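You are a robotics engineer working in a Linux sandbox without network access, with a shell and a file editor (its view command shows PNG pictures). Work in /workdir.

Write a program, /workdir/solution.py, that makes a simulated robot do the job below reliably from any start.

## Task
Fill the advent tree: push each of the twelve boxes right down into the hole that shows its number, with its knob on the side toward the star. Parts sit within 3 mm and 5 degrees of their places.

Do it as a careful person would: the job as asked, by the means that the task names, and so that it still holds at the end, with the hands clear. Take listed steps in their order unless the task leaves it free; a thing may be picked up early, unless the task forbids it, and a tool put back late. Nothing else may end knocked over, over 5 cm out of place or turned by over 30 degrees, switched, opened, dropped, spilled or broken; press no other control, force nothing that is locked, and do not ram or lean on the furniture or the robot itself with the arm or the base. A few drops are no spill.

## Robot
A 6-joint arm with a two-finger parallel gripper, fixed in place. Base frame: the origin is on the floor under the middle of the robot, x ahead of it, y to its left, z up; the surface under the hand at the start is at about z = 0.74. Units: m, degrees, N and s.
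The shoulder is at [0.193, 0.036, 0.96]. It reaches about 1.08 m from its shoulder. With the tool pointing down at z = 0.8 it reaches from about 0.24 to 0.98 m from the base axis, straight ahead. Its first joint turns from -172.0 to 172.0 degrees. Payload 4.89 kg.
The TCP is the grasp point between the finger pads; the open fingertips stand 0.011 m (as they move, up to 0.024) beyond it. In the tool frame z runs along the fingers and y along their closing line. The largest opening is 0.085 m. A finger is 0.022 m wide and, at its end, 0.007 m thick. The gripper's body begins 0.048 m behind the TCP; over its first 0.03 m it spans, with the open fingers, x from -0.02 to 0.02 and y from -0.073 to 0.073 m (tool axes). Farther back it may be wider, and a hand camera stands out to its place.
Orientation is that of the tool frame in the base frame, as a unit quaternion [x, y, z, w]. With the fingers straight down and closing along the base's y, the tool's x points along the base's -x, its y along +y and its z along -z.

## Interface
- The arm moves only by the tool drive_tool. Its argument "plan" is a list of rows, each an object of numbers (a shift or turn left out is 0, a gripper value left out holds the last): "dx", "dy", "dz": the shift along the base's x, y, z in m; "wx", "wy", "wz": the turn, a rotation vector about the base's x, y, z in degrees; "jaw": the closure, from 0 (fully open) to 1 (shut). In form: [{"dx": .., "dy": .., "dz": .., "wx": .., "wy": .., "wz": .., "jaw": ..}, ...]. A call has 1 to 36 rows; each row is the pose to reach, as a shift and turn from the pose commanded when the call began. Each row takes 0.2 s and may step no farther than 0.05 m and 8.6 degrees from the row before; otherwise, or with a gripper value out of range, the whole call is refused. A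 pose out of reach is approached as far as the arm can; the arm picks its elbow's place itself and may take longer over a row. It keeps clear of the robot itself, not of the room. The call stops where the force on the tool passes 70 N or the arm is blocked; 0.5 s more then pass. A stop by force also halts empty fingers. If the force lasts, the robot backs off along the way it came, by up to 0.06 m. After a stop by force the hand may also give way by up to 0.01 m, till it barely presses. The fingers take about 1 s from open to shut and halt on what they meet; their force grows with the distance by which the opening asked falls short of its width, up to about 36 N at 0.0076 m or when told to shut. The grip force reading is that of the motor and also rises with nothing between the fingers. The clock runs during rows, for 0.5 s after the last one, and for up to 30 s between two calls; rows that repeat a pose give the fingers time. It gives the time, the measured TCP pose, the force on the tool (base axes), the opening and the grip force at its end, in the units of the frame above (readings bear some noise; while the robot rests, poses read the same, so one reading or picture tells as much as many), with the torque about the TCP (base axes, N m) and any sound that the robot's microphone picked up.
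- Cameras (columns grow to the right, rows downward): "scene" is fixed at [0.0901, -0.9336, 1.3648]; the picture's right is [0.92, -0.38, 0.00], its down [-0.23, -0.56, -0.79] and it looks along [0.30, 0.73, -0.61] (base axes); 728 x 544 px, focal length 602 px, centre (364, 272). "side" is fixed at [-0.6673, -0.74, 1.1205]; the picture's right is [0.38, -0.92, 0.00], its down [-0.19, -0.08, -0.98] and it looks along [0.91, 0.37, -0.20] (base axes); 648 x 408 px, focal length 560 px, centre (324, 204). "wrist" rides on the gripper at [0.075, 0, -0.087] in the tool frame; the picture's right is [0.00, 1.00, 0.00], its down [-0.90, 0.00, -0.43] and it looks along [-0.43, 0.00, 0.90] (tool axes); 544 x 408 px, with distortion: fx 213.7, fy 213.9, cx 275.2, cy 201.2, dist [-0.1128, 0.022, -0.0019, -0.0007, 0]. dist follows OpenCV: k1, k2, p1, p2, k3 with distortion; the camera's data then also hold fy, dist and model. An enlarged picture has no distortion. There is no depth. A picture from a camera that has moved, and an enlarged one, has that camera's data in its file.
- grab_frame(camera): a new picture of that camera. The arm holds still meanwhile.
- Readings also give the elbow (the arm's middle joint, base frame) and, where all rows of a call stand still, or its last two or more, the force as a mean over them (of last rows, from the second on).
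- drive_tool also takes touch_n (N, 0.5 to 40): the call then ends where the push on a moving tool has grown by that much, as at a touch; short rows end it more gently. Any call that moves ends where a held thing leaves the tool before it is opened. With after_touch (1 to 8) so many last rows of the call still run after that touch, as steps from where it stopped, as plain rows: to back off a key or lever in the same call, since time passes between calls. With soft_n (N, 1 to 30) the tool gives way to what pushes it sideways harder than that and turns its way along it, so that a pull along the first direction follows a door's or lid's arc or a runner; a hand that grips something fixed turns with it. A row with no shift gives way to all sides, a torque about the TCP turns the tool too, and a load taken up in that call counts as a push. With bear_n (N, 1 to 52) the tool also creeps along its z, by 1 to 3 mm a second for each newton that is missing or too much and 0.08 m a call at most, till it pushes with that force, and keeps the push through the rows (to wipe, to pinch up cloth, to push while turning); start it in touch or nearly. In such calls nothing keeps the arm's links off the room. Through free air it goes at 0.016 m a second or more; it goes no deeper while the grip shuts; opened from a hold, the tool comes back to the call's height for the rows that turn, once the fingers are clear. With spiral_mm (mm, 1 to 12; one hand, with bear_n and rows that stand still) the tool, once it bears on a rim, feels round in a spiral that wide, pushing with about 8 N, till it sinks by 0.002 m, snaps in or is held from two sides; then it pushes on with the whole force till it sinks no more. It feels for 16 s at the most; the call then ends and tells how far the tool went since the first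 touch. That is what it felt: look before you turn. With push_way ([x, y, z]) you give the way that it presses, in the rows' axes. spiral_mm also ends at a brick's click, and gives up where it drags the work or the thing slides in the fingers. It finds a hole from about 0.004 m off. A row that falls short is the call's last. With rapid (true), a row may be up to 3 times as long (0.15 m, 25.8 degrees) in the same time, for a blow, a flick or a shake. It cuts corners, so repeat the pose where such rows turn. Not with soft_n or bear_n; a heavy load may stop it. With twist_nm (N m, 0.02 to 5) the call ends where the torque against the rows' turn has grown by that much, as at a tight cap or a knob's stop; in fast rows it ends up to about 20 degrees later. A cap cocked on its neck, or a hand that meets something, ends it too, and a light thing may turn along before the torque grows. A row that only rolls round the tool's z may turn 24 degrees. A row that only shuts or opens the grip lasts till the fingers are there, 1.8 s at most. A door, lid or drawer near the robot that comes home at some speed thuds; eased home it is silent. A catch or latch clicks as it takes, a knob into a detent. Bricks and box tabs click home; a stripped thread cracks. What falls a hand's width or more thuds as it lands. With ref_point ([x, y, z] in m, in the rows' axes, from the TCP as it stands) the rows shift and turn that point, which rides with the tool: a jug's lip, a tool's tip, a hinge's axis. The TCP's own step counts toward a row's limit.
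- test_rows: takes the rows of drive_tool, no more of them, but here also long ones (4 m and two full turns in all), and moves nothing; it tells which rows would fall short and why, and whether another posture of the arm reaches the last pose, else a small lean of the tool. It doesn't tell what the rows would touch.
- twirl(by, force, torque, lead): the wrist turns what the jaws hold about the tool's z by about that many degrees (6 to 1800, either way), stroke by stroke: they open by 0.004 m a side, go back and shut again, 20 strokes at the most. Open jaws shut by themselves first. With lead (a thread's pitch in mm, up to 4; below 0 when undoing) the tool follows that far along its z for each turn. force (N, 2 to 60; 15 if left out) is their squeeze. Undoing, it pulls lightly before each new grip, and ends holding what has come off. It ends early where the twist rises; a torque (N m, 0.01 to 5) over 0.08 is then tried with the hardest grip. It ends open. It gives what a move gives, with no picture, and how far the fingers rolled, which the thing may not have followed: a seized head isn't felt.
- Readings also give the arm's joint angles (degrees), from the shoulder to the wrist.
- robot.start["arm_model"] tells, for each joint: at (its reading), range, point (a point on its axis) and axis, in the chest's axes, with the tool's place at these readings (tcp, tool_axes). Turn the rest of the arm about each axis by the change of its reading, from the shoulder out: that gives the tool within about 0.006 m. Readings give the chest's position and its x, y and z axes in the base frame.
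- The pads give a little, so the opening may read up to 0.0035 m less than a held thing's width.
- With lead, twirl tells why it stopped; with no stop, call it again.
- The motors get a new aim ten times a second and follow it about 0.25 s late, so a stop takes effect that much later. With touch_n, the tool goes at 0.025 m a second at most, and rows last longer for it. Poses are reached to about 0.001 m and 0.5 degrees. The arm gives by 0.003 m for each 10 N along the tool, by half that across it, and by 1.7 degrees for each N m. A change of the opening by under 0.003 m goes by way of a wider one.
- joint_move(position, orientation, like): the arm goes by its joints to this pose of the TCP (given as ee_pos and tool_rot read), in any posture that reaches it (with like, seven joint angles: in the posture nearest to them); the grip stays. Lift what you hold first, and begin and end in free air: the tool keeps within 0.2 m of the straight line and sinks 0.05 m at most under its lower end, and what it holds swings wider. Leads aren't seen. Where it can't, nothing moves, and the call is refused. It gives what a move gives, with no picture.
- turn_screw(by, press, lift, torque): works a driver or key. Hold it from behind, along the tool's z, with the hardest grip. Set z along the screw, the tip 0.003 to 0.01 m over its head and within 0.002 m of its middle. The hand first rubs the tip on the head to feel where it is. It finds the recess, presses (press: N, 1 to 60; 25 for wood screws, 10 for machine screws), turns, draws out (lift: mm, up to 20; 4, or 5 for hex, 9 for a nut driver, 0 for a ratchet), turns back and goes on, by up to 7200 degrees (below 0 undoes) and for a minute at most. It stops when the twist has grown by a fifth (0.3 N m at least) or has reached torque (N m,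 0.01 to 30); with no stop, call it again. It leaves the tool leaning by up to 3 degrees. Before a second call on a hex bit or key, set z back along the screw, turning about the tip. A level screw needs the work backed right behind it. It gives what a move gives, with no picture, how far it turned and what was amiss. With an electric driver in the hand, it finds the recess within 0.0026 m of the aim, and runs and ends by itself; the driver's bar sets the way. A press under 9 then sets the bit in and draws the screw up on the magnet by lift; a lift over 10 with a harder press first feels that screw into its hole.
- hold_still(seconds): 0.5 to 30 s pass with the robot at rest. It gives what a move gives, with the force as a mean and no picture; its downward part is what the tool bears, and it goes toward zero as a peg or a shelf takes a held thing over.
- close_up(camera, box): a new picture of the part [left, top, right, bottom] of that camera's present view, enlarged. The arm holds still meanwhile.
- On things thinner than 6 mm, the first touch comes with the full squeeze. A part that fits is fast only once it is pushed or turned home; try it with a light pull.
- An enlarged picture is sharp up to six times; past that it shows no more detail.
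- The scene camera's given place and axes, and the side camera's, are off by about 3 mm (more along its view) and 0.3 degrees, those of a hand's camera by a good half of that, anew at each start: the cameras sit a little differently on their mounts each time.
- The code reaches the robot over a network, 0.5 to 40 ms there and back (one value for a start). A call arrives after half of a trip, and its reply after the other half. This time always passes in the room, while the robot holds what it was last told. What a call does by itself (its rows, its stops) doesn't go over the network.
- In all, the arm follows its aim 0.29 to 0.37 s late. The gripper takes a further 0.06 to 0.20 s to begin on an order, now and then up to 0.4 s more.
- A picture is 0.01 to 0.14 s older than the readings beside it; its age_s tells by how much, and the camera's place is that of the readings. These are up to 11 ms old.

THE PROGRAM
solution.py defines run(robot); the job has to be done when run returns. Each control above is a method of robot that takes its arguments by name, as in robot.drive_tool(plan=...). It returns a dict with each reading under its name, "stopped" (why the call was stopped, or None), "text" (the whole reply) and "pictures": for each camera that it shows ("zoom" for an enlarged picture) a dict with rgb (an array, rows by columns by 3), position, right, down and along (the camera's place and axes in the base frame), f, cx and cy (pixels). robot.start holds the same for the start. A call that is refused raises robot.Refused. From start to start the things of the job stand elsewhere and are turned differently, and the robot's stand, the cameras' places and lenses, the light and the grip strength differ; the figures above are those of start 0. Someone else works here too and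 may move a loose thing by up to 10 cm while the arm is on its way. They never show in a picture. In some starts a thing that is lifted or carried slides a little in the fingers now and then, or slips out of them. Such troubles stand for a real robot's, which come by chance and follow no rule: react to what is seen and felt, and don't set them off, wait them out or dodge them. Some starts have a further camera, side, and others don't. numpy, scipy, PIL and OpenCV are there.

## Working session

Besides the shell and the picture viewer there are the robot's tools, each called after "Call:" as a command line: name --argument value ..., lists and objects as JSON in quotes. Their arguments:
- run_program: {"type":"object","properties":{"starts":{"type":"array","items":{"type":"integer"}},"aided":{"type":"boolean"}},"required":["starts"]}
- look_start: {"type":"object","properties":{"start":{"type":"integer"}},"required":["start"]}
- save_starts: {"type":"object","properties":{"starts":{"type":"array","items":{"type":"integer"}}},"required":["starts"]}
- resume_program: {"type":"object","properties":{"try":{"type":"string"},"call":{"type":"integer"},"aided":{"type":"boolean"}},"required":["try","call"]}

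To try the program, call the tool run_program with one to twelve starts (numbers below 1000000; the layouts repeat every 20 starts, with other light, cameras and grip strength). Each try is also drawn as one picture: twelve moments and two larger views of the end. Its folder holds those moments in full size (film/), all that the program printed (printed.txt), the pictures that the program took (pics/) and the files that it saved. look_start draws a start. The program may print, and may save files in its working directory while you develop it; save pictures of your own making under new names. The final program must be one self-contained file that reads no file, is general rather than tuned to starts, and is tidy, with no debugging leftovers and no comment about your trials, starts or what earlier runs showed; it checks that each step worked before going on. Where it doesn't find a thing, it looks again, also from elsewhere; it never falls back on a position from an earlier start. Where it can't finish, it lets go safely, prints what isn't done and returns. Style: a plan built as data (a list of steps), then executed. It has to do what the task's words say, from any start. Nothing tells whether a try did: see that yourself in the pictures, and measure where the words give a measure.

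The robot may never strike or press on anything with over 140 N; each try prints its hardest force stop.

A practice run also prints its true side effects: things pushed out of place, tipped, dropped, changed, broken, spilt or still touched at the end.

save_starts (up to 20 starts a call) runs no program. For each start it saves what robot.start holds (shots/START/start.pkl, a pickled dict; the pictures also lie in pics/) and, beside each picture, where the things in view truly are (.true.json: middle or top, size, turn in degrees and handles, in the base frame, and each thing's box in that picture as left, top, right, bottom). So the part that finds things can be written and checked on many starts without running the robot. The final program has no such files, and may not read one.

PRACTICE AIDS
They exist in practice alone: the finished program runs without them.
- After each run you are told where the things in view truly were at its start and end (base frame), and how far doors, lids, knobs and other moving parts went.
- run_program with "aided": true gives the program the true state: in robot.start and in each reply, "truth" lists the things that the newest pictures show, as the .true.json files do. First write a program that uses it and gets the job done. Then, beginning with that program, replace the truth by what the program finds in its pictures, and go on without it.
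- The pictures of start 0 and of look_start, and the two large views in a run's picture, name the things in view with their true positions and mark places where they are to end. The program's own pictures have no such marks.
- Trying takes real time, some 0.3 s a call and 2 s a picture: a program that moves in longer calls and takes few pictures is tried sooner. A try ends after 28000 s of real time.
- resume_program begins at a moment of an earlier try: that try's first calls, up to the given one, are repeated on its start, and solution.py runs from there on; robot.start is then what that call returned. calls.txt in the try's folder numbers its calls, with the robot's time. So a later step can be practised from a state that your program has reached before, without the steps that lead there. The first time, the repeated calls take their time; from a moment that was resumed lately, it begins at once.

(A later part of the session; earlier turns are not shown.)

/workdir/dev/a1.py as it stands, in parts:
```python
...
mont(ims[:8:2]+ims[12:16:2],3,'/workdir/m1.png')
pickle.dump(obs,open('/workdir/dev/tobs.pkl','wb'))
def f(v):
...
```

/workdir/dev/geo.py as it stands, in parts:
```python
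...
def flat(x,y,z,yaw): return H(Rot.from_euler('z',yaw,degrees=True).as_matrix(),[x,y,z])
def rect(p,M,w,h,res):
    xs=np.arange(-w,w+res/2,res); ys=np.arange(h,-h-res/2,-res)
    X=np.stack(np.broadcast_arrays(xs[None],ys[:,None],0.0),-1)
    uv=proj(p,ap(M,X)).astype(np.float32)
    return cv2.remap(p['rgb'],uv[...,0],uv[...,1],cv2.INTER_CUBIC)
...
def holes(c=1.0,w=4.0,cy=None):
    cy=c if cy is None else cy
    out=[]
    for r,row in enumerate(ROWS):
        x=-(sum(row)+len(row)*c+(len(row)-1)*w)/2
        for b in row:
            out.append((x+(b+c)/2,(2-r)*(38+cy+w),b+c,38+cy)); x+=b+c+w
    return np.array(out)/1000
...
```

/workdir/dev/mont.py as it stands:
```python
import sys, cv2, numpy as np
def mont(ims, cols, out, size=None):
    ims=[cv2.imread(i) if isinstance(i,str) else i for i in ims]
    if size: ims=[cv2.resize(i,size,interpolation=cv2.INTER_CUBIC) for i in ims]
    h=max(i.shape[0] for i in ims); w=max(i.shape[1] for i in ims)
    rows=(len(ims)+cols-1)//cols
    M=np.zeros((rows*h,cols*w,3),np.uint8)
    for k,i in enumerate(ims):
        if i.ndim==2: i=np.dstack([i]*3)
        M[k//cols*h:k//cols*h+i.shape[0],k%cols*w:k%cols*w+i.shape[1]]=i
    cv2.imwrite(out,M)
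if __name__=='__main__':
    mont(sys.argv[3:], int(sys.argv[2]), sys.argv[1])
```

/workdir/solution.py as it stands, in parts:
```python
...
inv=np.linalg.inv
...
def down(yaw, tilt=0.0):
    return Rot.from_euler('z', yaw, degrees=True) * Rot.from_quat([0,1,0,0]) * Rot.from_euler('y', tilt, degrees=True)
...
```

View /workdir/m1.png

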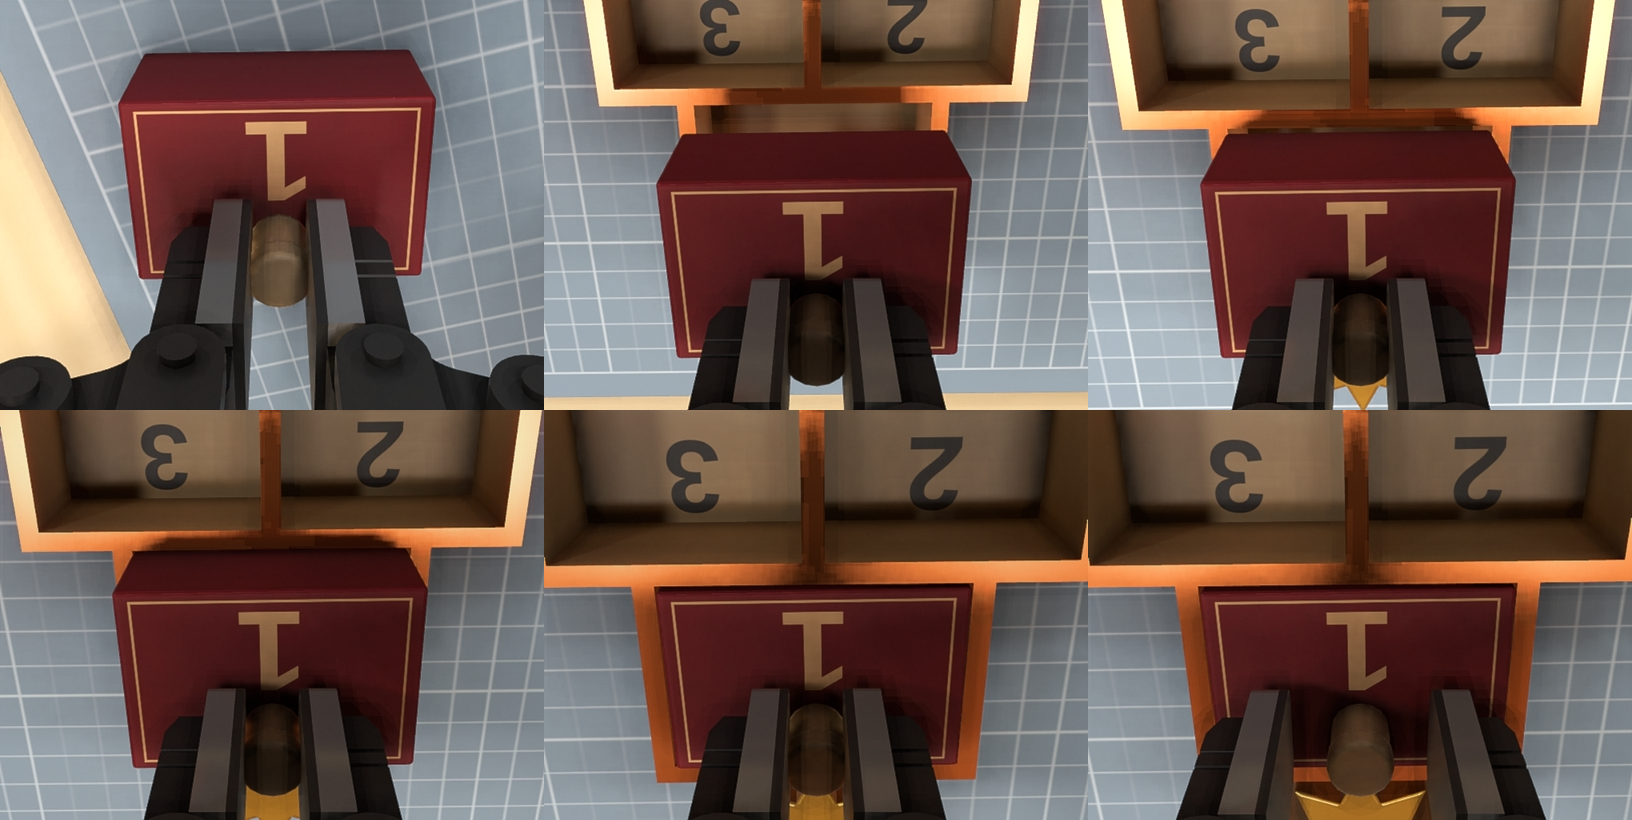

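```bash
cd /workdir/dev; cat > a6.py <<'EOF'
from geo import *
obs=pickle.load(open('tobs.pkl','rb'))
Hs=holes()
V=[obs[i] for i in (1,3,5,13,21,9,17)]
for h,vs in ((4,[0,1,2,3,4]),(1,[0,1,2,3,4])):
  for z in np.arange(-0.030,-0.022,0.001):
    ims=[rect(V[i][0],V[i][1]@flat(Hs[h,0],Hs[h,1]+0.008,z,0),0.006,0.007,0.0002)[...,1].astype(float) for i in vs]
    ims=[(i-i.mean())/i.std() for i in ims]
    print(h,round(z,4),np.mean([(a*b).mean() for k,a in enumerate(ims) for b in ims[:k]]).round(3))
p,M=obs[12][:2]
ims=[rect(p,M@flat(Hs[h,0],Hs[h,1],-0.026,0),0.02,0.02,0.0002)[...,::-1] for h in range(12)]
mont(ims,6,'/workdir/m1.png')
EOF
python3 a6.py
```

```text
4 -0.03 0.587
4 -0.029 0.683
4 -0.028 0.783
4 -0.027 0.887
4 -0.026 0.952
4 -0.025 0.905
4 -0.024 0.787
4 -0.023 0.669
1 -0.03 0.459
1 -0.029 0.587
1 -0.028 0.727
1 -0.027 0.873
1 -0.026 0.969
1 -0.025 0.913
1 -0.024 0.774
1 -0.023 0.649
```

View /workdir/m1.png

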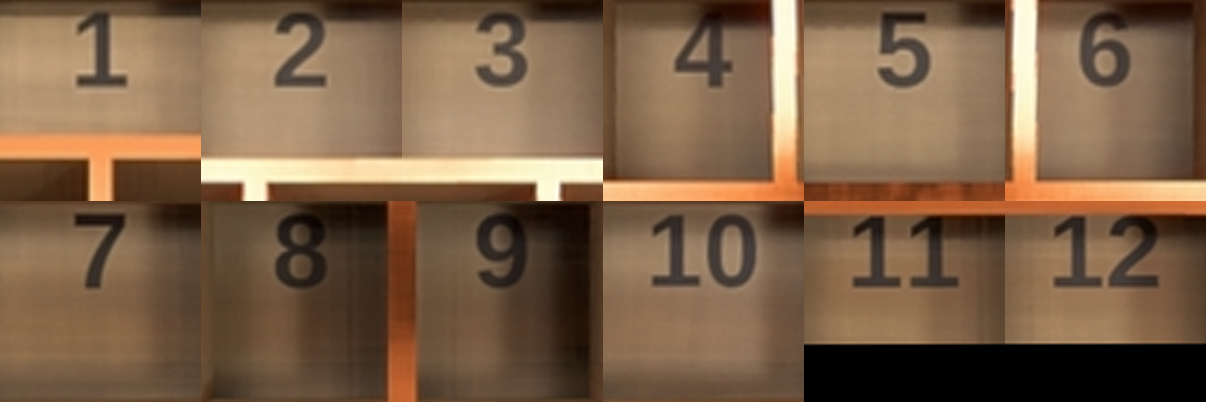

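View /workdir/m1.png

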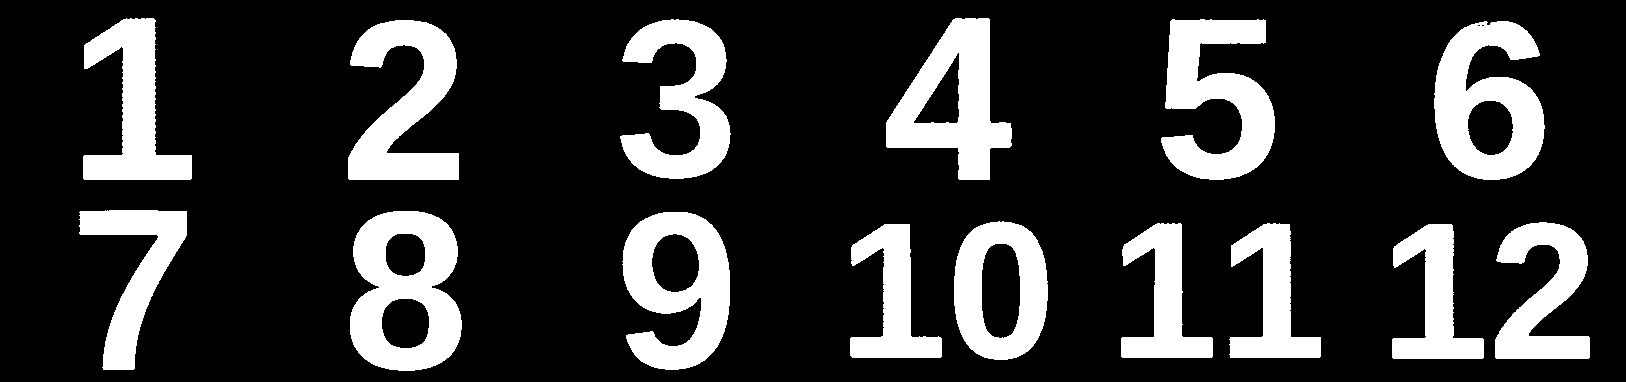

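```bash
cd /workdir/dev; python3 - <<'EOF'
from geo import *
G=pickle.load(open('glyphs.pkl','rb'))
out=[]
for d in range(10):
    m=G[d or 10]; h=160 if d else 135; cx=135+(0 if d else 0.404*h); cy=95+4
    w=0.808*h
    xs=cx+(np.arange(100)+0.5-50)/100*w; ys=cy+(np.arange(120)+0.5-60)/120*h
    im=cv2.remap(m,*np.meshgrid(xs.astype(np.float32),ys.astype(np.float32)),cv2.INTER_LINEAR)
    s=cv2.resize(im,(10,12),interpolation=cv2.INTER_AREA)
    out.append([''.join('.+#'[int(round(v*2))] for v in r) for r in s])
txt='\n\n'.join('\n'.join('  '.join(o[r] for o in out[k:k+5]) for r in range(12)) for k in (0,5))
print(txt); open('glyphs.txt','w').write(txt)
EOF
```

```text
..+####+..  ...+##+...  ..+####+..  ..+####+..  .....###..
.+######..  .+####+...  .+######+.  .+######+.  ....+###..
.##+..##+.  .##+##+...  .##+..###.  .##+..##+.  ...+####..
+##...+##.  .+..##+...  .++...+##.  ..+...+#+.  ...##+##..
+##...+##.  ....##+...  ......##+.  ......##+.  ..+#+.##..
+##...+##.  ....##+...  .....###..  ...+###+..  .+##..##..
+##...+##.  ....##+...  ....###+..  ...+####..  .##...##..
+##...+##.  ....##+...  ..+###....  ......+##.  +#++.+##+.
+##...+##.  ....##+...  .+##+.....  .++...+##.  ##########
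.##+..##+.  ....##+...  .###......  +##+..+##.  ++++++##++
.+######..  .########+  +########.  .+######+.  .....+##..
..+####...  .########+  +########.  ..+####+..  ......##..

.#######+.  ...++##+..  +########.  ..+####+..  ..+###+...
.#######+.  ..######+.  +########.  .+######+.  .+######..
.##+......  .+##..##+.  ......+#+.  .##+..+##.  .##+..##+.
.##+......  .##+......  .....+##..  .##+..+##.  .##...+##.
.##+###+..  .##.+++...  .....##+..  .+##..##+.  .##...+##.
.#######+.  +#######+.  ....+##...  ..+####+..  .##+..###.
.+++..###.  +###..###.  ....##+...  .+##++##+.  .+#######.
......+##+  +##+..+##.  ...+##....  .##+..+##.  ..+++++##.
..+...+##+  .##+..+##.  ...##+....  +##...+##+  ......+##.
+##+..###.  .###..+##.  ...##.....  +##+..+##.  .+#+..##+.
.#######+.  ..######+.  ..+##.....  .###+###+.  .+######..
..+####+..  ..+####+..  ..+##.....  ..+####+..  ..+###+...
```

```bash
cd /workdir/dev; df -h /workdir | tail -1; cat > p1_model.py <<'EOF'
"""Fill the advent tree: push each numbered box into the hole that shows its number.

Poses are 4 x 4 matrices in the base frame, lengths are metres. The tree's frame lies on the rim,
in the middle of the middle hole, with y toward the star. A box's frame lies in the middle of its
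lid, with y toward the knob. So a box sits right when its axes are those of the tree.
"""
from collections import namedtuple
from itertools import product

import cv2
import numpy as np
from numpy.linalg import inv, norm
from scipy.ndimage import gaussian_filter1d
from scipy.optimize import least_squares, linear_sum_assignment
from scipy.spatial.transform import Rotation

MM = 0.001
NUMBERS = range(1, 13)

# The tree: the widths of the boxes that its rows take, from the star down.
ROWS = ((56,), (44, 44), (34, 56, 34), (56, 34, 34, 56), (44, 44))
WALL, PLAY, HOLE_DEPTH, TREE_HEIGHT = 4 * MM, 1 * MM, 26 * MM, 32 * MM
BOX_LENGTH, BOX_HEIGHT = 38 * MM, 28 * MM
KNOB_Y, KNOB_RADIUS, KNOB_HEIGHT = 9.5 * MM, 6 * MM, 14 * MM
TABLE_Z = 0.74

# The hand.
FINGERTIP = 24 * MM
JAW_WIDE, JAW_AJAR, JAW_SHUT = 0.0, 0.68, 1.0
WRIST_RANGE = 165.0
VIEW_RADII = (0.38, 0.84)

GLYPH_SHEET = """
@@GLYPHS@@
"""


class Trouble(Exception):
    """A step did not work; the message says what was seen or felt."""


# ---------------------------------------------------------------- poses

def frame(position=(0, 0, 0), turn=(0, 0, 0)):
    """The pose with this position and this rotation vector (degrees)."""
    pose = np.eye(4)
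    pose[:3, :3] = Rotation.from_rotvec(turn, degrees=True).as_matrix()
    pose[:3, 3] = position
    return pose


def turn_of(pose):
    return Rotation.from_matrix(pose[:3, :3]).as_rotvec(degrees=True)


def carry(pose, points):
    return np.asarray(points) @ pose[:3, :3].T + pose[:3, 3]


def raised(pose, height):
    return frame((0, 0, height)) @ pose


def at_height(pose, z):
    return raised(pose, z - pose[2, 3])


def heading(pose):
    """How far the pose's y axis is turned about the vertical, in degrees."""
    return np.degrees(np.arctan2(-pose[0, 1], pose[1, 1]))


def lean(pose):
    """The angle between the pose's z axis and straight up, in degrees."""
    return np.degrees(np.arccos(np.clip(pose[2, 2], -1, 1)))


def levelled(pose):
    return frame(pose[:3, 3], (0, 0, heading(pose)))


def wrap(angle):
    return (angle + 180) % 360 - 180


def apart(first, second):
    """The distance and the angle between two poses."""
    between = inv(first) @ second
    return norm(between[:3, 3]), norm(turn_of(between))


# The tool pointing down, its fingers closing along x and its camera on the side of -y.
HAND_DOWN = frame(turn=(0, 0, 90)) @ frame(turn=(0, 180, 0))
# The tool's pose in the frame of a box that it holds by the knob.
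KNOB_GRIP = frame((0, KNOB_Y, FINGERTIP + 1.5 * MM)) @ HAND_DOWN


# ---------------------------------------------------------------- shapes

Hole = namedtuple("Hole", "x y width")
Block = namedtuple("Block", "pose low high")
Outline = namedtuple("Outline", "points normals")
Fit = namedtuple("Fit", "pose support")
Box = namedtuple("Box", "number pose width light_ink score")


def lay_out_holes():
    holes = []
    for row, widths in enumerate(ROWS):
        pitches = np.array(widths) * MM + PLAY + WALL
        middles = np.cumsum(pitches) - pitches / 2 - pitches.sum() / 2
        y = (len(ROWS) // 2 - row) * (BOX_LENGTH + PLAY + WALL)
        holes += [Hole(x, y, width * MM) for x, width in zip(middles, widths)]
    return holes


HOLES = lay_out_holes()


def over_hole(points, hole, margin=0.0):
    return ((abs(points[..., 0] - hole.x) < (hole.width + PLAY) / 2 + margin)
            & (abs(points[..., 1] - hole.y) < (BOX_LENGTH + PLAY) / 2 + margin))


def over_holes(points, margin=0.0):
    return np.any([over_hole(points, hole, margin) for hole in HOLES], axis=0)


def rectangle(x, y, width, length, spacing):
    """Points along a rectangle's sides, clear of its corners, with their outward normals."""
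    points, normals = [], []
    half = np.array([width, length, 0]) / 2
    for axis, side in product((0, 1), (-1, 1)):
        normal, along = side * np.eye(3)[axis], np.eye(3)[1 - axis]
        reach = half[1 - axis] - 2 * MM
        for place in np.linspace(-reach, reach, int(2 * reach / spacing) + 1):
            points.append((x, y, 0) + normal * half + along * place)
            normals.append(normal)
    return Outline(np.array(points), np.array(normals))


def rim_outline():
    """The edges of the tree's rim, with normals that point off the rim."""
    points, normals = [], []
    for hole in HOLES:
        width, length = hole.width + PLAY, BOX_LENGTH + PLAY
        inner = rectangle(hole.x, hole.y, width, length, 3 * MM)
        outer = rectangle(hole.x, hole.y, width + 2 * WALL, length + 2 * WALL, 3 * MM)
        free = ~over_holes(outer.points + outer.normals * 2 * MM, WALL + MM)
        points += [inner.points, outer.points[free]]
        normals += [-inner.normals, outer.normals[free]]
    return Outline(np.vstack(points), np.vstack(normals))


RIM = rim_outline()


def border_size(width):
    """The width and length of the line that is printed round a lid."""
    return np.array([width, BOX_LENGTH]) * 0.903 - 0.4 * MM


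def knob_block(lid):
    reach = KNOB_RADIUS + 0.5 * MM
    return Block(lid, (-reach, KNOB_Y - reach, 0), (reach, KNOB_Y + reach, KNOB_HEIGHT + 0.5 * MM))


def box_blocks(lid, width):
    x, y = width / 2 + 0.5 * MM, BOX_LENGTH / 2 + 0.5 * MM
    return [Block(lid, (-x, -y, -BOX_HEIGHT - MM), (x, y, 0)), knob_block(lid)]


def hand_blocks(tool, gap):
    """Blocks that enclose the fingers and their links, at this opening."""
    tip = FINGERTIP + MM - 13 * MM * (gap / 0.085) ** 3
    blocks = []
    for side in (tool, tool @ frame(turn=(0, 0, 180))):
        blocks += [Block(side, (-0.012, gap / 2 - MM, -0.02), (0.012, gap / 2 + 0.008, tip)),
                   Block(side, (-0.009, gap / 2, -0.02), (0.009, gap / 2 + 0.017, tip - 0.004)),
                   Block(side, (-0.021, gap / 2 - MM, -0.06), (0.021, 0.075, tip - 0.036))]
    return blocks


def hidden(points, eye, blocks):
    """Which points lie behind one of the blocks, as seen from the eye."""
    behind = np.zeros(points.shape[:-1], bool)
    for block in blocks:
        start = carry(inv(block.pose), eye)
        ray = carry(inv(block.pose), points) - start + 1e-12
        cuts = np.array([(block.low - start) / ray, (block.high - start) / ray])
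        enter, leave = cuts.min(axis=0).max(axis=-1), cuts.max(axis=0).min(axis=-1)
        behind |= (enter < leave) & (enter < 1) & (leave > 0)
    return behind


def grid(width, length, step):
    """Points of the plane z = 0 round the origin, in the order of a picture's pixels."""
    x = np.arange(-round(width / 2 / step), round(width / 2 / step) + 1) * step
    y = np.arange(round(length / 2 / step), -round(length / 2 / step) - 1, -1) * step
    return np.stack(np.broadcast_arrays(x, y[:, None], 0.0), axis=-1)


def read_glyphs():
    glyphs = []
    for band in GLYPH_SHEET.strip().split("\n\n"):
        for rows in zip(*(line.split() for line in band.splitlines())):
            glyphs.append(np.float32([[".+#".index(mark) / 2 for mark in row] for row in rows]))
    return glyphs


GLYPHS = read_glyphs()


def numeral(number, points, height):
    """How much ink lies at these points when the number is printed round the origin."""
    sheet = np.hstack([GLYPHS[int(digit)] for digit in str(number)])
    rows, columns = sheet.shape
    u = points[..., 0] / height * rows * 1.03 + (columns - 1) / 2
    v = -points[..., 1] / height * rows + (rows - 1) / 2
    return cv2.remap(sheet, np.float32(u), np.float32(v), cv2.INTER_LINEAR)


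EOF
cat > p2_vision.py <<'EOF'
# ---------------------------------------------------------------- seeing

class Picture:
    """A picture, its camera's pose and the blocks that stand in its view."""

    def __init__(self, data, mount=np.eye(4), blocks=()):
        axes = np.column_stack([data["right"], data["down"], data["along"]])
        self.given = frame(data["position"], Rotation.from_matrix(axes).as_rotvec(degrees=True))
        self.pose = self.given @ mount
        self.eye = self.pose[:3, 3]
        self.rgb = np.float32(data["rgb"])
        self.focal = np.array([data["f"], data.get("fy", data["f"])])
        self.centre = np.array([data["cx"], data["cy"]])
        self.distortion = data.get("dist", (0, 0))[:2]
        self.blocks = list(blocks)

    def colours(self, points):
        """The colours at an array (rows by columns) of points; NaN outside the picture."""
        local = carry(inv(self.pose), points)
        slope = local[..., :2] / np.maximum(local[..., 2:], 1e-6)
        square = np.minimum((slope ** 2).sum(axis=-1, keepdims=True), 4)
        slope *= 1 + self.distortion[0] * square + self.distortion[1] * square ** 2
        pixels = np.float32(np.clip(slope * self.focal + self.centre, -9, 9999))
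        return cv2.remap(self.rgb, pixels, None, cv2.INTER_LINEAR, borderValue=(np.nan,) * 3)

    def pixel_size(self, point):
        """The length that one pixel spans at this point."""
        return max(carry(inv(self.pose), point)[2], 0.05) / self.focal[0]

    def hides(self, points, blocks=()):
        return hidden(points, self.eye, self.blocks + list(blocks))


def copper(colours):
    return colours[..., 0] - colours[..., 2] / 2


def rim_edge(profiles, step, pixel):
    """How strongly each profile steps off a copper rim; 1 is a plain edge."""
    sigma = max(0.2 * MM, 0.8 * pixel) / step
    slope = gaussian_filter1d(profiles, sigma, axis=1, order=1, mode="nearest") * sigma
    return norm(slope, axis=2) * np.where(copper(slope) < 0, 1, 0.3) / 5


def ink_line(light_ink):
    """A measure of how strongly each profile crosses a thin line of ink; 1 is a plain line."""
    def measure(profiles, step, pixel):
        sigma = max(0.25 * MM, 0.7 * pixel) / step
        level = profiles[..., :2].mean(axis=2) * (1 if light_ink else -1)
        smooth = gaussian_filter1d(level, sigma, axis=1, mode="nearest")
        bend = -gaussian_filter1d(smooth, sigma / 2, axis=1, order=2, mode="nearest", truncate=8)
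        side = round(3 * sigma)
        wide = np.pad(smooth, ((0, 0), (side, side)), mode="edge")
        ridge = smooth - np.maximum(wide[:, :-2 * side], wide[:, 2 * side:])
        return np.maximum(bend * sigma ** 2, 0) * np.clip(ridge / 6, 0, 1) / 4
    return measure


def scan(picture, pose, outline, measure, reach):
    """Offsets across the outline, and the measure there for each of its points."""
    pixel = picture.pixel_size(carry(pose, outline.points.mean(axis=0)))
    step = max(pixel / 3, reach / 40)
    inner = int(np.ceil(reach / step))
    spare = int(np.ceil(max(MM, 3 * pixel) / step))
    offsets = np.arange(-inner - spare, inner + spare + 1) * step
    across = outline.points[:, None] + outline.normals[:, None] * offsets[:, None]
    along = np.cross(outline.normals, (0, 0, 1))[:, None] * 0.45 * MM
    profiles = np.mean([picture.colours(carry(pose, across + k * along)) for k in (-1, 0, 1)], axis=0)
    strength = np.nan_to_num(measure(profiles, step, pixel))
    return offsets[spare:-spare], strength[:, spare:-spare]


def visible(picture, pose, outline, blocks):
    """The part of the outline that is in the picture and not behind anything."""
    points = carry(pose, outline.points[:, None] + outline.normals[:, None] * [[-MM], [MM]])
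    keep = (np.isfinite(picture.colours(points)[..., 0]) & ~picture.hides(points, blocks)).all(axis=1)
    return Outline(outline.points[keep], outline.normals[keep])


def slide_onto(picture, pose, outline, measure, reach):
    """The pose, shifted and turned in its plane to where most of the outline finds an edge."""
    offsets, strength = scan(picture, pose, outline, measure, 1.6 * reach)
    step = offsets[1] - offsets[0]
    strength = gaussian_filter1d(strength, 0.4 * MM / step, axis=1)
    strength /= strength.max(axis=1, keepdims=True) + 0.5
    middle = outline.points.mean(axis=0)
    lever = np.cross(outline.points - middle, outline.normals)[:, 2]
    turns = np.linspace(-0.6, 0.6, 21) * reach / max(abs(lever).max(), 0.02)
    shifts = offsets[abs(offsets) <= reach]
    votes = []
    for axis in (0, 1):
        rows = np.flatnonzero(outline.normals[:, axis])
        moved = turns[:, None, None] * lever[rows] + shifts[:, None] * outline.normals[rows, axis]
        columns = np.clip(np.rint((moved - offsets[0]) / step).astype(int), 0, len(offsets) - 1)
        votes.append(strength[rows, columns].sum(axis=2))
    best = np.argmax(votes[0].max(axis=1) + votes[1].max(axis=1))
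    shift = [shifts[vote[best].argmax()] for vote in votes] + [0]
    return pose @ frame(middle + shift, (0, 0, np.degrees(turns[best]))) @ frame(-middle)


def snap(picture, pose, outline, measure, reaches, leeway):
    """Fit the outline's pose to the picture.

    The leeway says how far the pose may be off, in its three shifts and its three turns.
    """
    start, firmness = pose, 0.2 * MM / np.r_[leeway[:3], np.radians(leeway[3:])]
    rows = np.arange(len(outline.points))
    for reach in reaches:
        offsets, strength = scan(picture, pose, outline, measure, reach)
        peak = strength[:, 1:-1].argmax(axis=1) + 1
        before, top, after = (strength[rows, peak + k] for k in (-1, 0, 1))
        found = (top > 1) & (top >= before) & (top >= after)
        fine = (before - after) / np.minimum(before - 2 * top + after, -1e-9) / 2
        miss = np.where(found, offsets[peak] + fine * (offsets[1] - offsets[0]), 0)
        ray = outline.points - carry(inv(pose), picture.eye)
        across = outline.normals.copy()
        across[:, 2] = -(ray * outline.normals).sum(axis=1) / ray[:, 2]
        slopes = np.hstack([across, np.cross(outline.points, across)])
        gone = inv(start) @ pose
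        gone = np.r_[gone[:3, 3], np.radians(turn_of(gone))]
        change = np.zeros(6)
        for scale in np.array([1, 0.5, 0.25, 0.15, 0.15]) * reach:
            weights = found / (1 + ((miss - slopes @ change) / scale) ** 2)
            change = np.linalg.solve(slopes.T * weights @ slopes + np.diag(firmness ** 2),
                                     slopes.T * weights @ miss - firmness ** 2 * gone)
        pose = pose @ frame(change[:3], np.degrees(change[3:]))
    close = found & (abs(miss - slopes @ change) < 0.25 * MM)
    return Fit(pose, min(close[outline.normals[:, axis] != 0].sum()
                         / max(np.count_nonzero(outline.normals[:, axis]), 8) for axis in (0, 1)))


def fit_tree(picture, guess, blocks=(), reach=7 * MM, level=True):
    """Fit the rim near a guess; if level, the guess's height and tilt are known to be right."""
    outline = visible(picture, guess, RIM, blocks)
    if len(outline.points) < 30:
        return Fit(guess, 0.0)
    pose = slide_onto(picture, guess, outline, rim_edge, reach)
    leeway = (0.1, 0.1, 0.3 * MM, 0.05, 0.05, 30) if level else (0.1, 0.1, 0.1, 10, 10, 30)
    reaches = (1.5, 0.8, 0.6) if level else (2.5, 2, 1.5, 1, 0.8, 0.6)
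    return snap(picture, pose, outline, rim_edge, np.array(reaches) * MM, leeway)


def spot_tree(picture, middle, size):
    """The pose and score of the best match of the rim's pattern in a level square round a point."""
    step = 2 * MM
    fine = copper(picture.colours(grid(size, size, step / 2) + middle))
    seen = np.isfinite(fine)
    fine = np.float32(np.log(np.maximum(np.where(seen, fine, 60), 0) + 30))
    ridges = cv2.GaussianBlur(fine, (0, 0), 1.5) - cv2.GaussianBlur(fine, (0, 0), 5)
    ridges /= np.sqrt(cv2.GaussianBlur(ridges ** 2, (0, 0), 12) + 0.03 ** 2)
    ridges = np.ascontiguousarray((ridges * seen)[::2, ::2])
    points = grid(0.28, 0.28, step / 2)
    rim = np.float32(over_holes(points, WALL) & ~over_holes(points))
    pattern = (cv2.GaussianBlur(rim, (0, 0), 1.8) - cv2.GaussianBlur(rim, (0, 0), 5))[::2, ::2]
    pattern = pattern / abs(pattern).sum()
    half = len(pattern) // 2
    best = Fit(None, -1.0)
    for angle in np.arange(0, 360, 2.5):
        turned = cv2.warpAffine(pattern, cv2.getRotationMatrix2D((half, half), angle, 1), pattern.shape)
        _, score, _, (u, v) = cv2.minMaxLoc(cv2.filter2D(ridges, -1, turned, borderType=cv2.BORDER_CONSTANT))
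        if score > best.support:
            shift = np.array([u - len(ridges) // 2, len(ridges) // 2 - v, 0]) * step
            best = Fit(frame(middle + shift, (0, 0, angle)), score)
    return best


def likeness(picture, pose, light_ink, heights, is_seen):
    """How much the print round a pose's origin looks like each number, from -1 to 1."""
    points = grid(28 * MM, 19 * MM, 0.4 * MM)
    colours = picture.colours(carry(pose, points))
    seen = np.isfinite(colours[..., 0]) & is_seen(carry(pose, points))
    if seen[abs(points[..., 0]) < 6 * MM].mean() < 0.6:
        return np.zeros(len(NUMBERS))
    level = np.log(np.nan_to_num(colours[..., :2]).mean(axis=2) + 10) * (1 if light_ink else -1)
    level = cv2.GaussianBlur(np.where(seen, level, np.median(level[seen])), (0, 0), 0.8)
    ink = cv2.morphologyEx(level, cv2.MORPH_TOPHAT, np.ones((13, 13)))[seen]
    return np.array([np.corrcoef(ink, numeral(number, points, heights[number > 9])[seen])[0, 1]
                     for number in NUMBERS])


def read_floor(picture, tree, hole):
    """How much the print on a hole's floor looks like each number."""
    eye = carry(inv(tree), picture.eye)

    def is_seen(points):
        local = carry(inv(tree), points)
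        at_rim = local + (eye - local) * HOLE_DEPTH / (eye[2] + HOLE_DEPTH)
        return over_hole(local, hole, -MM) & over_hole(at_rim, hole, -MM) & ~picture.hides(points)

    place = tree @ frame((hole.x, hole.y + 10 * MM, -HOLE_DEPTH))
    return likeness(picture, place, False, (14.8 * MM, 14.8 * MM), is_seen)


def fit_box(picture, guess, width, light_ink, slide=0.0, reaches=(2.5, 1.5, 0.8, 0.5, 0.5)):
    """Fit a lid's border line near a guess and read its number; None if either fails."""
    measure, border = ink_line(light_ink), rectangle(0, 0, *border_size(width), 1.2 * MM)
    pose = guess
    for stage in (reaches[:-2], reaches[-2:]):
        outline = visible(picture, pose, border, [knob_block(pose)])
        if len(outline.points) < 30 or carry(inv(pose), picture.eye)[2] < 0.03:
            return None
        if slide and pose is guess:
            pose = slide_onto(picture, pose, outline, measure, slide)
        pose, support = snap(picture, pose, outline, measure, np.array(stage) * MM,
                             (0.03, 0.03, 0.03, 30, 30, 30))
    if support < 0.7:
        return None
    boxes = []
    for lid in (pose, pose @ frame(turn=(0, 0, 180))):
        scores = likeness(picture, lid @ frame((0, -6.9 * MM, 0)), light_ink, (16 * MM, 13.5 * MM),
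                          lambda points, lid=lid: ~picture.hides(points, [knob_block(lid)]))
        if scores.max() > 0.8 and scores.max() - np.sort(scores)[-2] > 0.03:
            boxes.append(Box(NUMBERS[scores.argmax()], lid, width, light_ink, scores.max() * support))
    return max(boxes, key=lambda box: box.score, default=None)


def parallelogram(hull):
    """The corners of the smallest parallelogram round these points, clockwise in the picture."""
    angles = np.radians(np.arange(180))
    normals = np.column_stack([np.cos(angles), np.sin(angles)])
    low, high = (hull @ normals.T).min(axis=0), (hull @ normals.T).max(axis=0)
    sine = np.sin(angles - angles[:, None])
    area = np.where(sine > 0.6, np.outer(high - low, high - low) / np.maximum(sine, 0.6), np.inf)
    i, j = np.unravel_index(area.argmin(), area.shape)
    sides = np.array([[low[i], high[i], high[i], low[i]], [low[j], low[j], high[j], high[j]]])
    return np.linalg.solve(normals[[i, j]], sides).T


def ink_loops(picture, pixel):
    """The corners of everything that may be a lid's border line, and whether its ink is light."""
    levels = np.log(cv2.GaussianBlur(picture.rgb[..., :2], (0, 0), max(0.5, 0.12 * MM / pixel)) + 12)
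    kernel = cv2.getStructuringElement(cv2.MORPH_ELLIPSE, (2 * max(2, round(0.8 * MM / pixel)) + 1,) * 2)
    for light_ink, operation in ((True, cv2.MORPH_TOPHAT), (False, cv2.MORPH_BLACKHAT)):
        lines = cv2.morphologyEx(levels, operation, kernel).max(axis=2)
        for contrast in (0.2, 0.32, 0.5, 0.75):
            marks = cv2.morphologyEx(np.uint8(lines > contrast), cv2.MORPH_CLOSE, np.ones((3, 3)))
            for contour in cv2.findContours(marks, cv2.RETR_LIST, cv2.CHAIN_APPROX_SIMPLE)[0]:
                hull = cv2.convexHull(contour)
                area = cv2.contourArea(hull)
                if (18 * MM) ** 2 < area * pixel ** 2 < (62 * MM) ** 2:
                    corners = parallelogram(hull[:, 0])
                    if area > 0.8 * cv2.contourArea(np.float32(corners)):
                        yield corners, light_ink


def lid_guesses(picture, corners):
    """The poses and widths of lids whose border would show these corners."""
    slopes = (corners - picture.centre) / picture.focal
    for width, first in product(sorted({hole.width for hole in HOLES}), (0, 1)):
        model = np.array([[-1, 1, 0], [1, 1, 0], [1, -1, 0], [-1, -1, 0]]) * np.r_[border_size(width) / 2, 0]
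        _, turns, shifts, _ = cv2.solvePnPGeneric(model, np.roll(slopes, first, axis=0), np.eye(3), None,
                                                  flags=cv2.SOLVEPNP_IPPE)
        for turn, shift in zip(turns, shifts):
            if np.isfinite([turn, shift]).all():
                yield picture.pose @ frame(shift.ravel(), np.degrees(turn.ravel())), width


def find_boxes(picture, lid_z):
    """The boxes whose lids show in an enlarged picture, at about this height."""
    size = np.array(picture.rgb.shape[1::-1])
    axis = picture.pose[:3, :3] @ np.r_[(size / 2 - picture.centre) / picture.focal, 1]
    pixel = picture.pixel_size(picture.eye + axis * (lid_z - picture.eye[2]) / axis[2])
    boxes, settled = [], []
    for corners, light_ink in ink_loops(picture, pixel):
        if any(norm(corners.mean(axis=0) - middle) * pixel < 10 * MM for middle in settled):
            continue
        fits = [fit_box(picture, pose, width, light_ink) for pose, width in lid_guesses(picture, corners)
                if -0.045 < pose[2, 3] - lid_z < 0.065]
        fits = [box for box in fits if box and -0.03 < box.pose[2, 3] - lid_z < 0.06]
        if fits:
            boxes.append(max(fits, key=lambda box: box.score))
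            settled.append(corners.mean(axis=0))
    return boxes


EOF
cat > mk.py <<'EOF'
import sys,glob
parts=sorted(glob.glob('/workdir/dev/p[0-9]_*.py'))
src=''.join(open(p).read() for p in parts).replace('@@GLYPHS@@',open('/workdir/dev/glyphs.txt').read())
open('/workdir/dev/sol.py','w').write(src)
if len(sys.argv)>1:
    extra=''.join(open('/workdir/dev/'+a).read() for a in sys.argv[1:] if a!='clean')
    open('/workdir/solution.py','w').write(src+extra)
EOF
python3 mk.py; cat > t1.py <<'EOF'
from sol import *
import pickle,json,time
np.set_printoptions(suppress=True,linewidth=170,precision=2)
for s in range(10):
    d=pickle.load(open(f'/workdir/shots/{s}/start.pkl','rb'))
    T=[t for c in d['pictures'] for t in json.load(open(f'/workdir/shots/{s}/pics/000_{c}.true.json'))['things'] if t['name']=='advent tree']
    W=frame(T[0]['centre'][:2]+[0.781],(0,0,T[0]['yaw']))@frame((0,-0.0175,0)) if T else np.eye(4)
    for c in ('scene','wrist','side'):
        t0=time.time()
        f=spot_tree(Picture(d['pictures'][c]),np.array([d['ee_pos'][0],d['ee_pos'][1],0.78]),1.2)
        print(s,c,'%.2f'%f.support,f.pose[:2,3],heading(f.pose).round(),np.array(apart(W,f.pose))*[1000,1],'%.1fs'%(time.time()-t0))
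EOF
python3 t1.py
cat > t2.py <<'EOF'
from sol import *
import pickle,json,time
np.set_printoptions(suppress=True,linewidth=170,precision=2)
X=frame([-0.00012,0.00188,-0.00263],[0,0.18,0.11])
log=pickle.load(open('/workdir/runs/003_start0/log.pkl','rb'))
W=frame((0.523,-0.304,0.781),(0,0,-135.1))
for k,(n,r) in enumerate(log):
    p=Picture(r['pictures']['zoom'],X); t0=time.time()
    if n=='tree':
        if k%2: continue
        f=fit_tree(p,W@frame((0.004,-0.005,0),(0,0,1.5)),level=False); E=inv(W)@f.pose
        S=np.array([read_floor(p,f.pose,h) for h in HOLES])
        print('tree',E[:3,3]*1000,turn_of(E),'%.2f'%f.support,np.diag(S),(np.diag(S)-(S-np.eye(12)).max(1)).min().round(2),'%.1fs'%(time.time()-t0))
    elif n!='jaw':
        print(n,[(b.number,b.width,b.pose[:3,3]*1000,round(lean(b.pose),1),round(heading(b.pose)),round(b.score,2)) for b in find_boxes(p,0.777)],'%.1fs'%(time.time()-t0))
EOF
python3 t2.py | sed 's/np.float64//g'
```

```text
/dev/vda        252G  1.6G   80G   2% /
0 scene 0.89 [ 0.53 -0.3 ] -135.0 [7.86 0.  ] 3.8s
0 wrist 0.69 [ 0.52 -0.31] -135.0 [4.38 0.  ] 2.8s
0 side 0.53 [ 0.52 -0.31] -135.0 [6.04 0.  ] 2.8s
1 scene 0.95 [ 0.5  -0.34] -135.0 [7.89 0.  ] 2.8s
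1 wrist 1.08 [ 0.49 -0.34] -135.0 [2.22 0.  ] 2.7s
1 side 0.48 [ 0.49 -0.34] -135.0 [4.85 0.  ] 2.8s
2 scene 0.99 [ 0.56 -0.41] -135.0 [3.65 0.  ] 2.7s
2 wrist 0.81 [ 0.56 -0.41] -135.0 [3.17 0.  ] 2.7s
2 side 0.73 [ 0.56 -0.41] -135.0 [5.42 0.  ] 2.6s
3 scene 0.94 [ 0.52 -0.37] -135.0 [2.2 0. ] 2.4s
3 wrist 0.90 [ 0.52 -0.38] -135.0 [3.32 0.  ] 2.2s
3 side 0.53 [ 0.52 -0.36] -135.0 [11.28  0.  ] 3.8s
4 scene 0.80 [ 0.48 -0.35] -135.0 [9.88 0.  ] 4.1s
4 wrist 0.87 [ 0.49 -0.34] -135.0 [1.95 0.  ] 4.2s
4 side 0.85 [ 0.49 -0.34] -135.0 [2.28 0.  ] 4.2s
5 scene 0.99 [ 0.53 -0.23] -135.0 [6.97 0.  ] 4.2s
5 wrist 0.71 [ 0.52 -0.24] -135.0 [2.28 0.  ] 4.2s
5 side 0.70 [ 0.52 -0.24] -135.0 [6.59 0.  ] 3.2s
6 scene 0.97 [0.63 0.15] -90.0 [2.92 0.  ] 2.6s
6 wrist 1.07 [0.63 0.15] -90.0 [3.81 0.  ] 2.7s
6 side 0.52 [0.63 0.16] -90.0 [3.48 0.  ] 2.7s
7 scene 1.05 [ 0.53 -0.52] -135.0 [3.87 0.  ] 2.7s
7 wrist 0.94 [ 0.52 -0.51] -135.0 [2.79 0.  ] 2.5s
7 side 0.76 [ 0.52 -0.52] -135.0 [10.04  0.  ] 2.6s
8 scene 0.94 [ 0.56 -0.34] -135.0 [1019.02  135.  ] 2.8s
8 wrist 0.83 [ 0.55 -0.34] -135.0 [1017.31  135.  ] 2.9s
8 side 0.57 [ 0.56 -0.34] -135.0 [1015.72  135.  ] 2.9s
9 scene 0.68 [ 0.49 -0.34] -135.0 [7.71 0.  ] 3.0s
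9 wrist 0.83 [ 0.49 -0.34] -135.0 [2.35 0.  ] 3.0s
9 side 0.93 [ 0.49 -0.34] -135.0 [2.65 0.  ] 3.0s
tree [-0.01 -0.26  0.2 ] [-0.09 -0.07  0.  ] 0.96 [0.77 0.67 0.66 0.72 0.9  0.76 0.94 0.89 0.9  0.91 0.   0.  ] 0.0 0.4s
tree [0.24 0.15 0.41] [-0.02  0.09 -0.  ] 0.90 [0.81 0.88 0.81 0.73 0.9  0.77 0.97 0.96 0.96 0.9  0.   0.  ] 0.0 0.3s
tree [-0.    0.    0.39] [-0.09  0.06 -0.01] 0.93 [0.83 0.61 0.6  0.37 0.68 0.47 0.83 0.64 0.62 0.85 0.88 0.89] 0.0 0.4s
tree [0.13 0.28 0.01] [-0.01  0.06 -0.01] 0.84 [0.75 0.73 0.6  0.   0.81 0.6  0.93 0.93 0.9  0.9  0.   0.  ] 0.0 0.3s
tree [ 0.09 -0.11  0.24] [ 0.08  0.08 -0.01] 0.76 [0.81 0.97 0.96 0.   0.   0.   0.   0.   0.   0.   0.   0.  ] 0.0 0.3s
tree [ 0.07 -0.06  0.16] [0.03 0.08 0.  ] 0.86 [0.7  0.62 0.58 0.63 0.81 0.66 0.95 0.86 0.88 0.9  0.   0.  ] 0.0 0.3s
tree [ 0.14 -0.14  0.26] [-0.07  0.04 -0.02] 0.93 [0.78 0.6  0.56 0.54 0.75 0.58 0.9  0.78 0.79 0.88 0.82 0.84] 0.01 0.3s
tree [ 0.1  -0.11 -0.38] [-0.04  0.03  0.02] 0.89 [0.78 0.63 0.62 0.55 0.82 0.   0.92 0.85 0.78 0.9  0.   0.  ] 0.0 0.5s
tree [-0.17  0.18  0.15] [0.22 0.04 0.03] 0.73 [0.81 0.97 0.97 0.   0.   0.   0.   0.   0.   0.   0.   0.  ] 0.0 0.3s
tree [0.06 0.1  0.03] [0.04 0.12 0.02] 0.87 [0.73 0.63 0.64 0.5  0.77 0.67 0.84 0.89 0.91 0.92 0.   0.  ] 0.0 0.3s
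tree [0.28 0.   0.23] [-0.1   0.05 -0.02] 0.92 [0.8  0.5  0.64 0.62 0.89 0.6  0.63 0.64 0.65 0.87 0.83 0.85] 0.02 0.3s
1 [(1, 0.056, array([ 496.75, -509.92,  777.21]), (0.1), -60, (0.92))] 0.8s
1 [(1, 0.056, array([ 496.86, -510.07,  777.38]), (0.1), -60, (0.84))] 0.5s
1 [(1, 0.056, array([ 496.77, -510.26,  777.22]), (0.1), -60, (0.98))] 0.8s
2 [(2, 0.044, array([683.36,  12.12, 777.1 ]), (0.1), 101, (0.98))] 0.6s
2 [(2, 0.044, array([683.32,  12.  , 777.03]), (0.1), 101, (0.98))] 0.4s
2 [(2, 0.044, array([683.32,  11.87, 777.01]), (0.0), 101, (0.78))] 0.6s
3 [(3, 0.044, array([ 281.98, -509.74,  777.13]), (0.2), -154, (0.97))] 0.6s
3 [(3, 0.044, array([ 281.75, -510.02,  777.26]), (0.1), -154, (0.96))] 0.5s
3 [(3, 0.044, array([ 281.78, -509.91,  777.18]), (0.1), -154, (0.78))] 0.5s
4 [(4, 0.034, array([578.44, -49.66, 777.22]), (0.3), 51, (0.98))] 0.6s
4 [(4, 0.034, array([578.02, -49.65, 777.36]), (0.1), 51, (0.98))] 0.5s
4 [(4, 0.034, array([578.17, -49.75, 776.97]), (0.1), 51, (0.98))] 0.4s
5 [(5, 0.056, array([ 841.03, -183.71,  776.39]), (0.2), -56, (0.89))] 0.2s
5 [(5, 0.056, array([ 841.1 , -183.8 ,  777.36]), (0.1), -56, (0.83))] 0.3s
5 [(5, 0.056, array([ 841.15, -184.12,  777.18]), (0.1), -56, (0.97))] 0.4s
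6 [(6, 0.034, array([ 434.52, -423.59,  777.22]), (0.3), 147, (0.9))] 0.4s
6 [(6, 0.034, array([ 434.56, -423.65,  777.09]), (0.1), 147, (0.97))] 0.4s
6 [(6, 0.034, array([ 434.57, -423.64,  777.02]), (0.1), 147, (0.69))] 0.4s
7 [(7, 0.056, array([ 719.63, -175.31,  777.02]), (0.1), 104, (0.97))] 0.4s
7 [] 2.3s
7 [(7, 0.056, array([ 719.54, -175.56,  776.85]), (0.1), 104, (0.84))] 0.5s
8 [(8, 0.034, array([ 341.41, -604.74,  777.24]), (0.3), -18, (0.98))] 0.6s
8 [(8, 0.034, array([ 341.25, -604.79,  777.22]), (0.2), -18, (0.72))] 0.5s
8 [(8, 0.034, array([ 341.38, -605.13,  777.04]), (0.0), -18, (0.98))] 0.6s
9 [(9, 0.034, array([758.52, -98.38, 777.08]), (0.1), -1, (0.97))] 0.7s
9 [(9, 0.034, array([758.31, -98.58, 777.37]), (0.2), -1, (0.78))] 0.4s
9 [(9, 0.034, array([758.41, -98.93, 776.9 ]), (0.0), -1, (0.98))] 0.4s
10 [(10, 0.056, array([ 280.6 , -327.55,  777.24]), (0.4), 152, (0.92))] 0.2s
10 [(10, 0.056, array([ 280.35, -327.47,  777.28]), (0.1), 152, (0.98))] 0.7s
10 [(10, 0.056, array([ 280.18, -327.31,  777.05]), (0.1), 152, (0.84))] 0.6s
11 [(11, 0.044, array([ 793.95, -284.99,  777.11]), (0.2), 151, (0.9))] 0.6s
11 [(11, 0.044, array([ 793.77, -285.03,  777.29]), (0.1), 151, (0.98))] 0.6s
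11 [(11, 0.044, array([ 794.04, -285.32,  777.24]), (0.1), 151, (0.78))] 0.6s
12 [(12, 0.044, array([ 388.02, -369.73,  777.09]), (0.2), -113, (0.85))] 0.6s
12 [(12, 0.044, array([ 387.82, -369.79,  777.34]), (0.1), -113, (0.78))] 0.6s
12 [(12, 0.044, array([ 387.87, -370.04,  777.04]), (0.1), -113, (0.82))] 0.5s
```

```bash
cd /workdir/dev; python3 - <<'EOF'
s=open('p2_vision.py').read()
a=s.index('    level = np.log(np.nan_to_num(colours[..., :2])'); b=s.index('    return np.array([np.corrcoef')
s=s[:a]+'''    level = np.log(np.nan_to_num(colours[..., :2]).mean(axis=2) + 10) * (1 if light_ink else -1)
    mask, kernel = np.float32(seen), np.ones((13, 13))
    level = cv2.GaussianBlur(level * mask, (0, 0), 0.8) / (cv2.GaussianBlur(mask, (0, 0), 0.8) + 1e-6)
    ink = (level - cv2.dilate(cv2.erode(np.where(seen, level, np.float32(9)), kernel), kernel))[seen]
'''+s[b:]
s=s.replace('''cv2.dilate(cv2.erode(np.where(seen, level, np.float32(9)), kernel), kernel))[seen]
''','''cv2.dilate(np.where(seen, lowest, np.float32(-9)), kernel))[seen]
''').replace('''    ink = (level -''','''    lowest = cv2.erode(np.where(seen, level, np.float32(9)), kernel)
    ink = (level -''')
open('p2_vision.py','w').write(s)
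EOF
python3 mk.py; python3 t2.py | sed 's/np.float64//g' | cut -c1-150 | awk 'NR<=11{print} NR>11{printf "%s %s | ", $1, $(NF-1)}'
```

```text
tree [-0.01 -0.26  0.2 ] [-0.09 -0.07  0.  ] 0.96 [0.81 0.84 0.85 0.92 0.94 0.92 0.95 0.91 0.91 0.9  0.   0.  ] 0.0 0.4s
tree [0.24 0.15 0.41] [-0.02  0.09 -0.  ] 0.90 [0.85 0.92 0.9  0.93 0.94 0.93 0.97 0.96 0.96 0.9  0.   0.  ] 0.0 0.3s
tree [-0.    0.    0.39] [-0.09  0.06 -0.01] 0.93 [0.85 0.82 0.84 0.78 0.91 0.83 0.94 0.91 0.93 0.9  0.91 0.91] 0.07 0.5s
tree [0.13 0.28 0.01] [-0.01  0.06 -0.01] 0.84 [0.8  0.91 0.82 0.   0.93 0.91 0.93 0.93 0.91 0.9  0.   0.  ] 0.0 0.4s
tree [ 0.09 -0.11  0.24] [ 0.08  0.08 -0.01] 0.76 [0.82 0.98 0.97 0.   0.   0.   0.   0.   0.   0.   0.   0.  ] 0.0 0.3s
tree [ 0.07 -0.06  0.16] [0.03 0.08 0.  ] 0.86 [0.77 0.87 0.86 0.91 0.94 0.93 0.94 0.88 0.89 0.88 0.   0.  ] 0.0 0.3s
tree [ 0.14 -0.14  0.26] [-0.07  0.04 -0.02] 0.93 [0.8  0.8  0.76 0.88 0.93 0.86 0.96 0.94 0.93 0.91 0.92 0.92] 0.07 0.4s
tree [ 0.1  -0.11 -0.38] [-0.04  0.03  0.02] 0.89 [0.8  0.78 0.81 0.87 0.94 0.   0.93 0.89 0.91 0.91 0.   0.  ] 0.0 0.4s
tree [-0.17  0.18  0.15] [0.22 0.04 0.03] 0.73 [0.8  0.98 0.97 0.   0.   0.   0.   0.   0.   0.   0.   0.  ] 0.0 0.3s
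tree [0.06 0.1  0.03] [0.04 0.12 0.02] 0.87 [0.77 0.83 0.84 0.89 0.94 0.92 0.79 0.87 0.91 0.91 0.   0.  ] 0.0 0.3s
tree [0.28 0.   0.23] [-0.1   0.05 -0.02] 0.92 [0.81 0.75 0.82 0.78 0.9  0.81 0.88 0.91 0.94 0.9  0.91 0.92] 0.07 0.5s
1 (0.92))] | 1 (0.84))] | 1 (0.98))] | 2 (0.98))] | 2 (0.98))] | 2 (0.78))] | 3 (0.97))] | 3 (0.96))] | 3 (0.78))] | 4 (0.98))] | 4 (0.97))] | 4 (0.98))] | 5 (0.89))] | 5 (0.83))] | 5 (0.98))] | 6 (0.9))] | 6 (0.97))] | 6 (0.69))] | 7 (0.96))] | 7 [] | 7 (0.84))] | 8 (0.98))] | 8 (0.72))] | 8 (0.98))] | 9 (0.97))] | 9 (0.78))] | 9 (0.98))] | 10 (0.92))] | 10 (0.98))] | 10 (0.84))] | 11 (0.9))] | 11 (0.98))] | 11 (0.78))] | 12 (0.85))] | 12 (0.78))] | 12 (0.82))] | 
```

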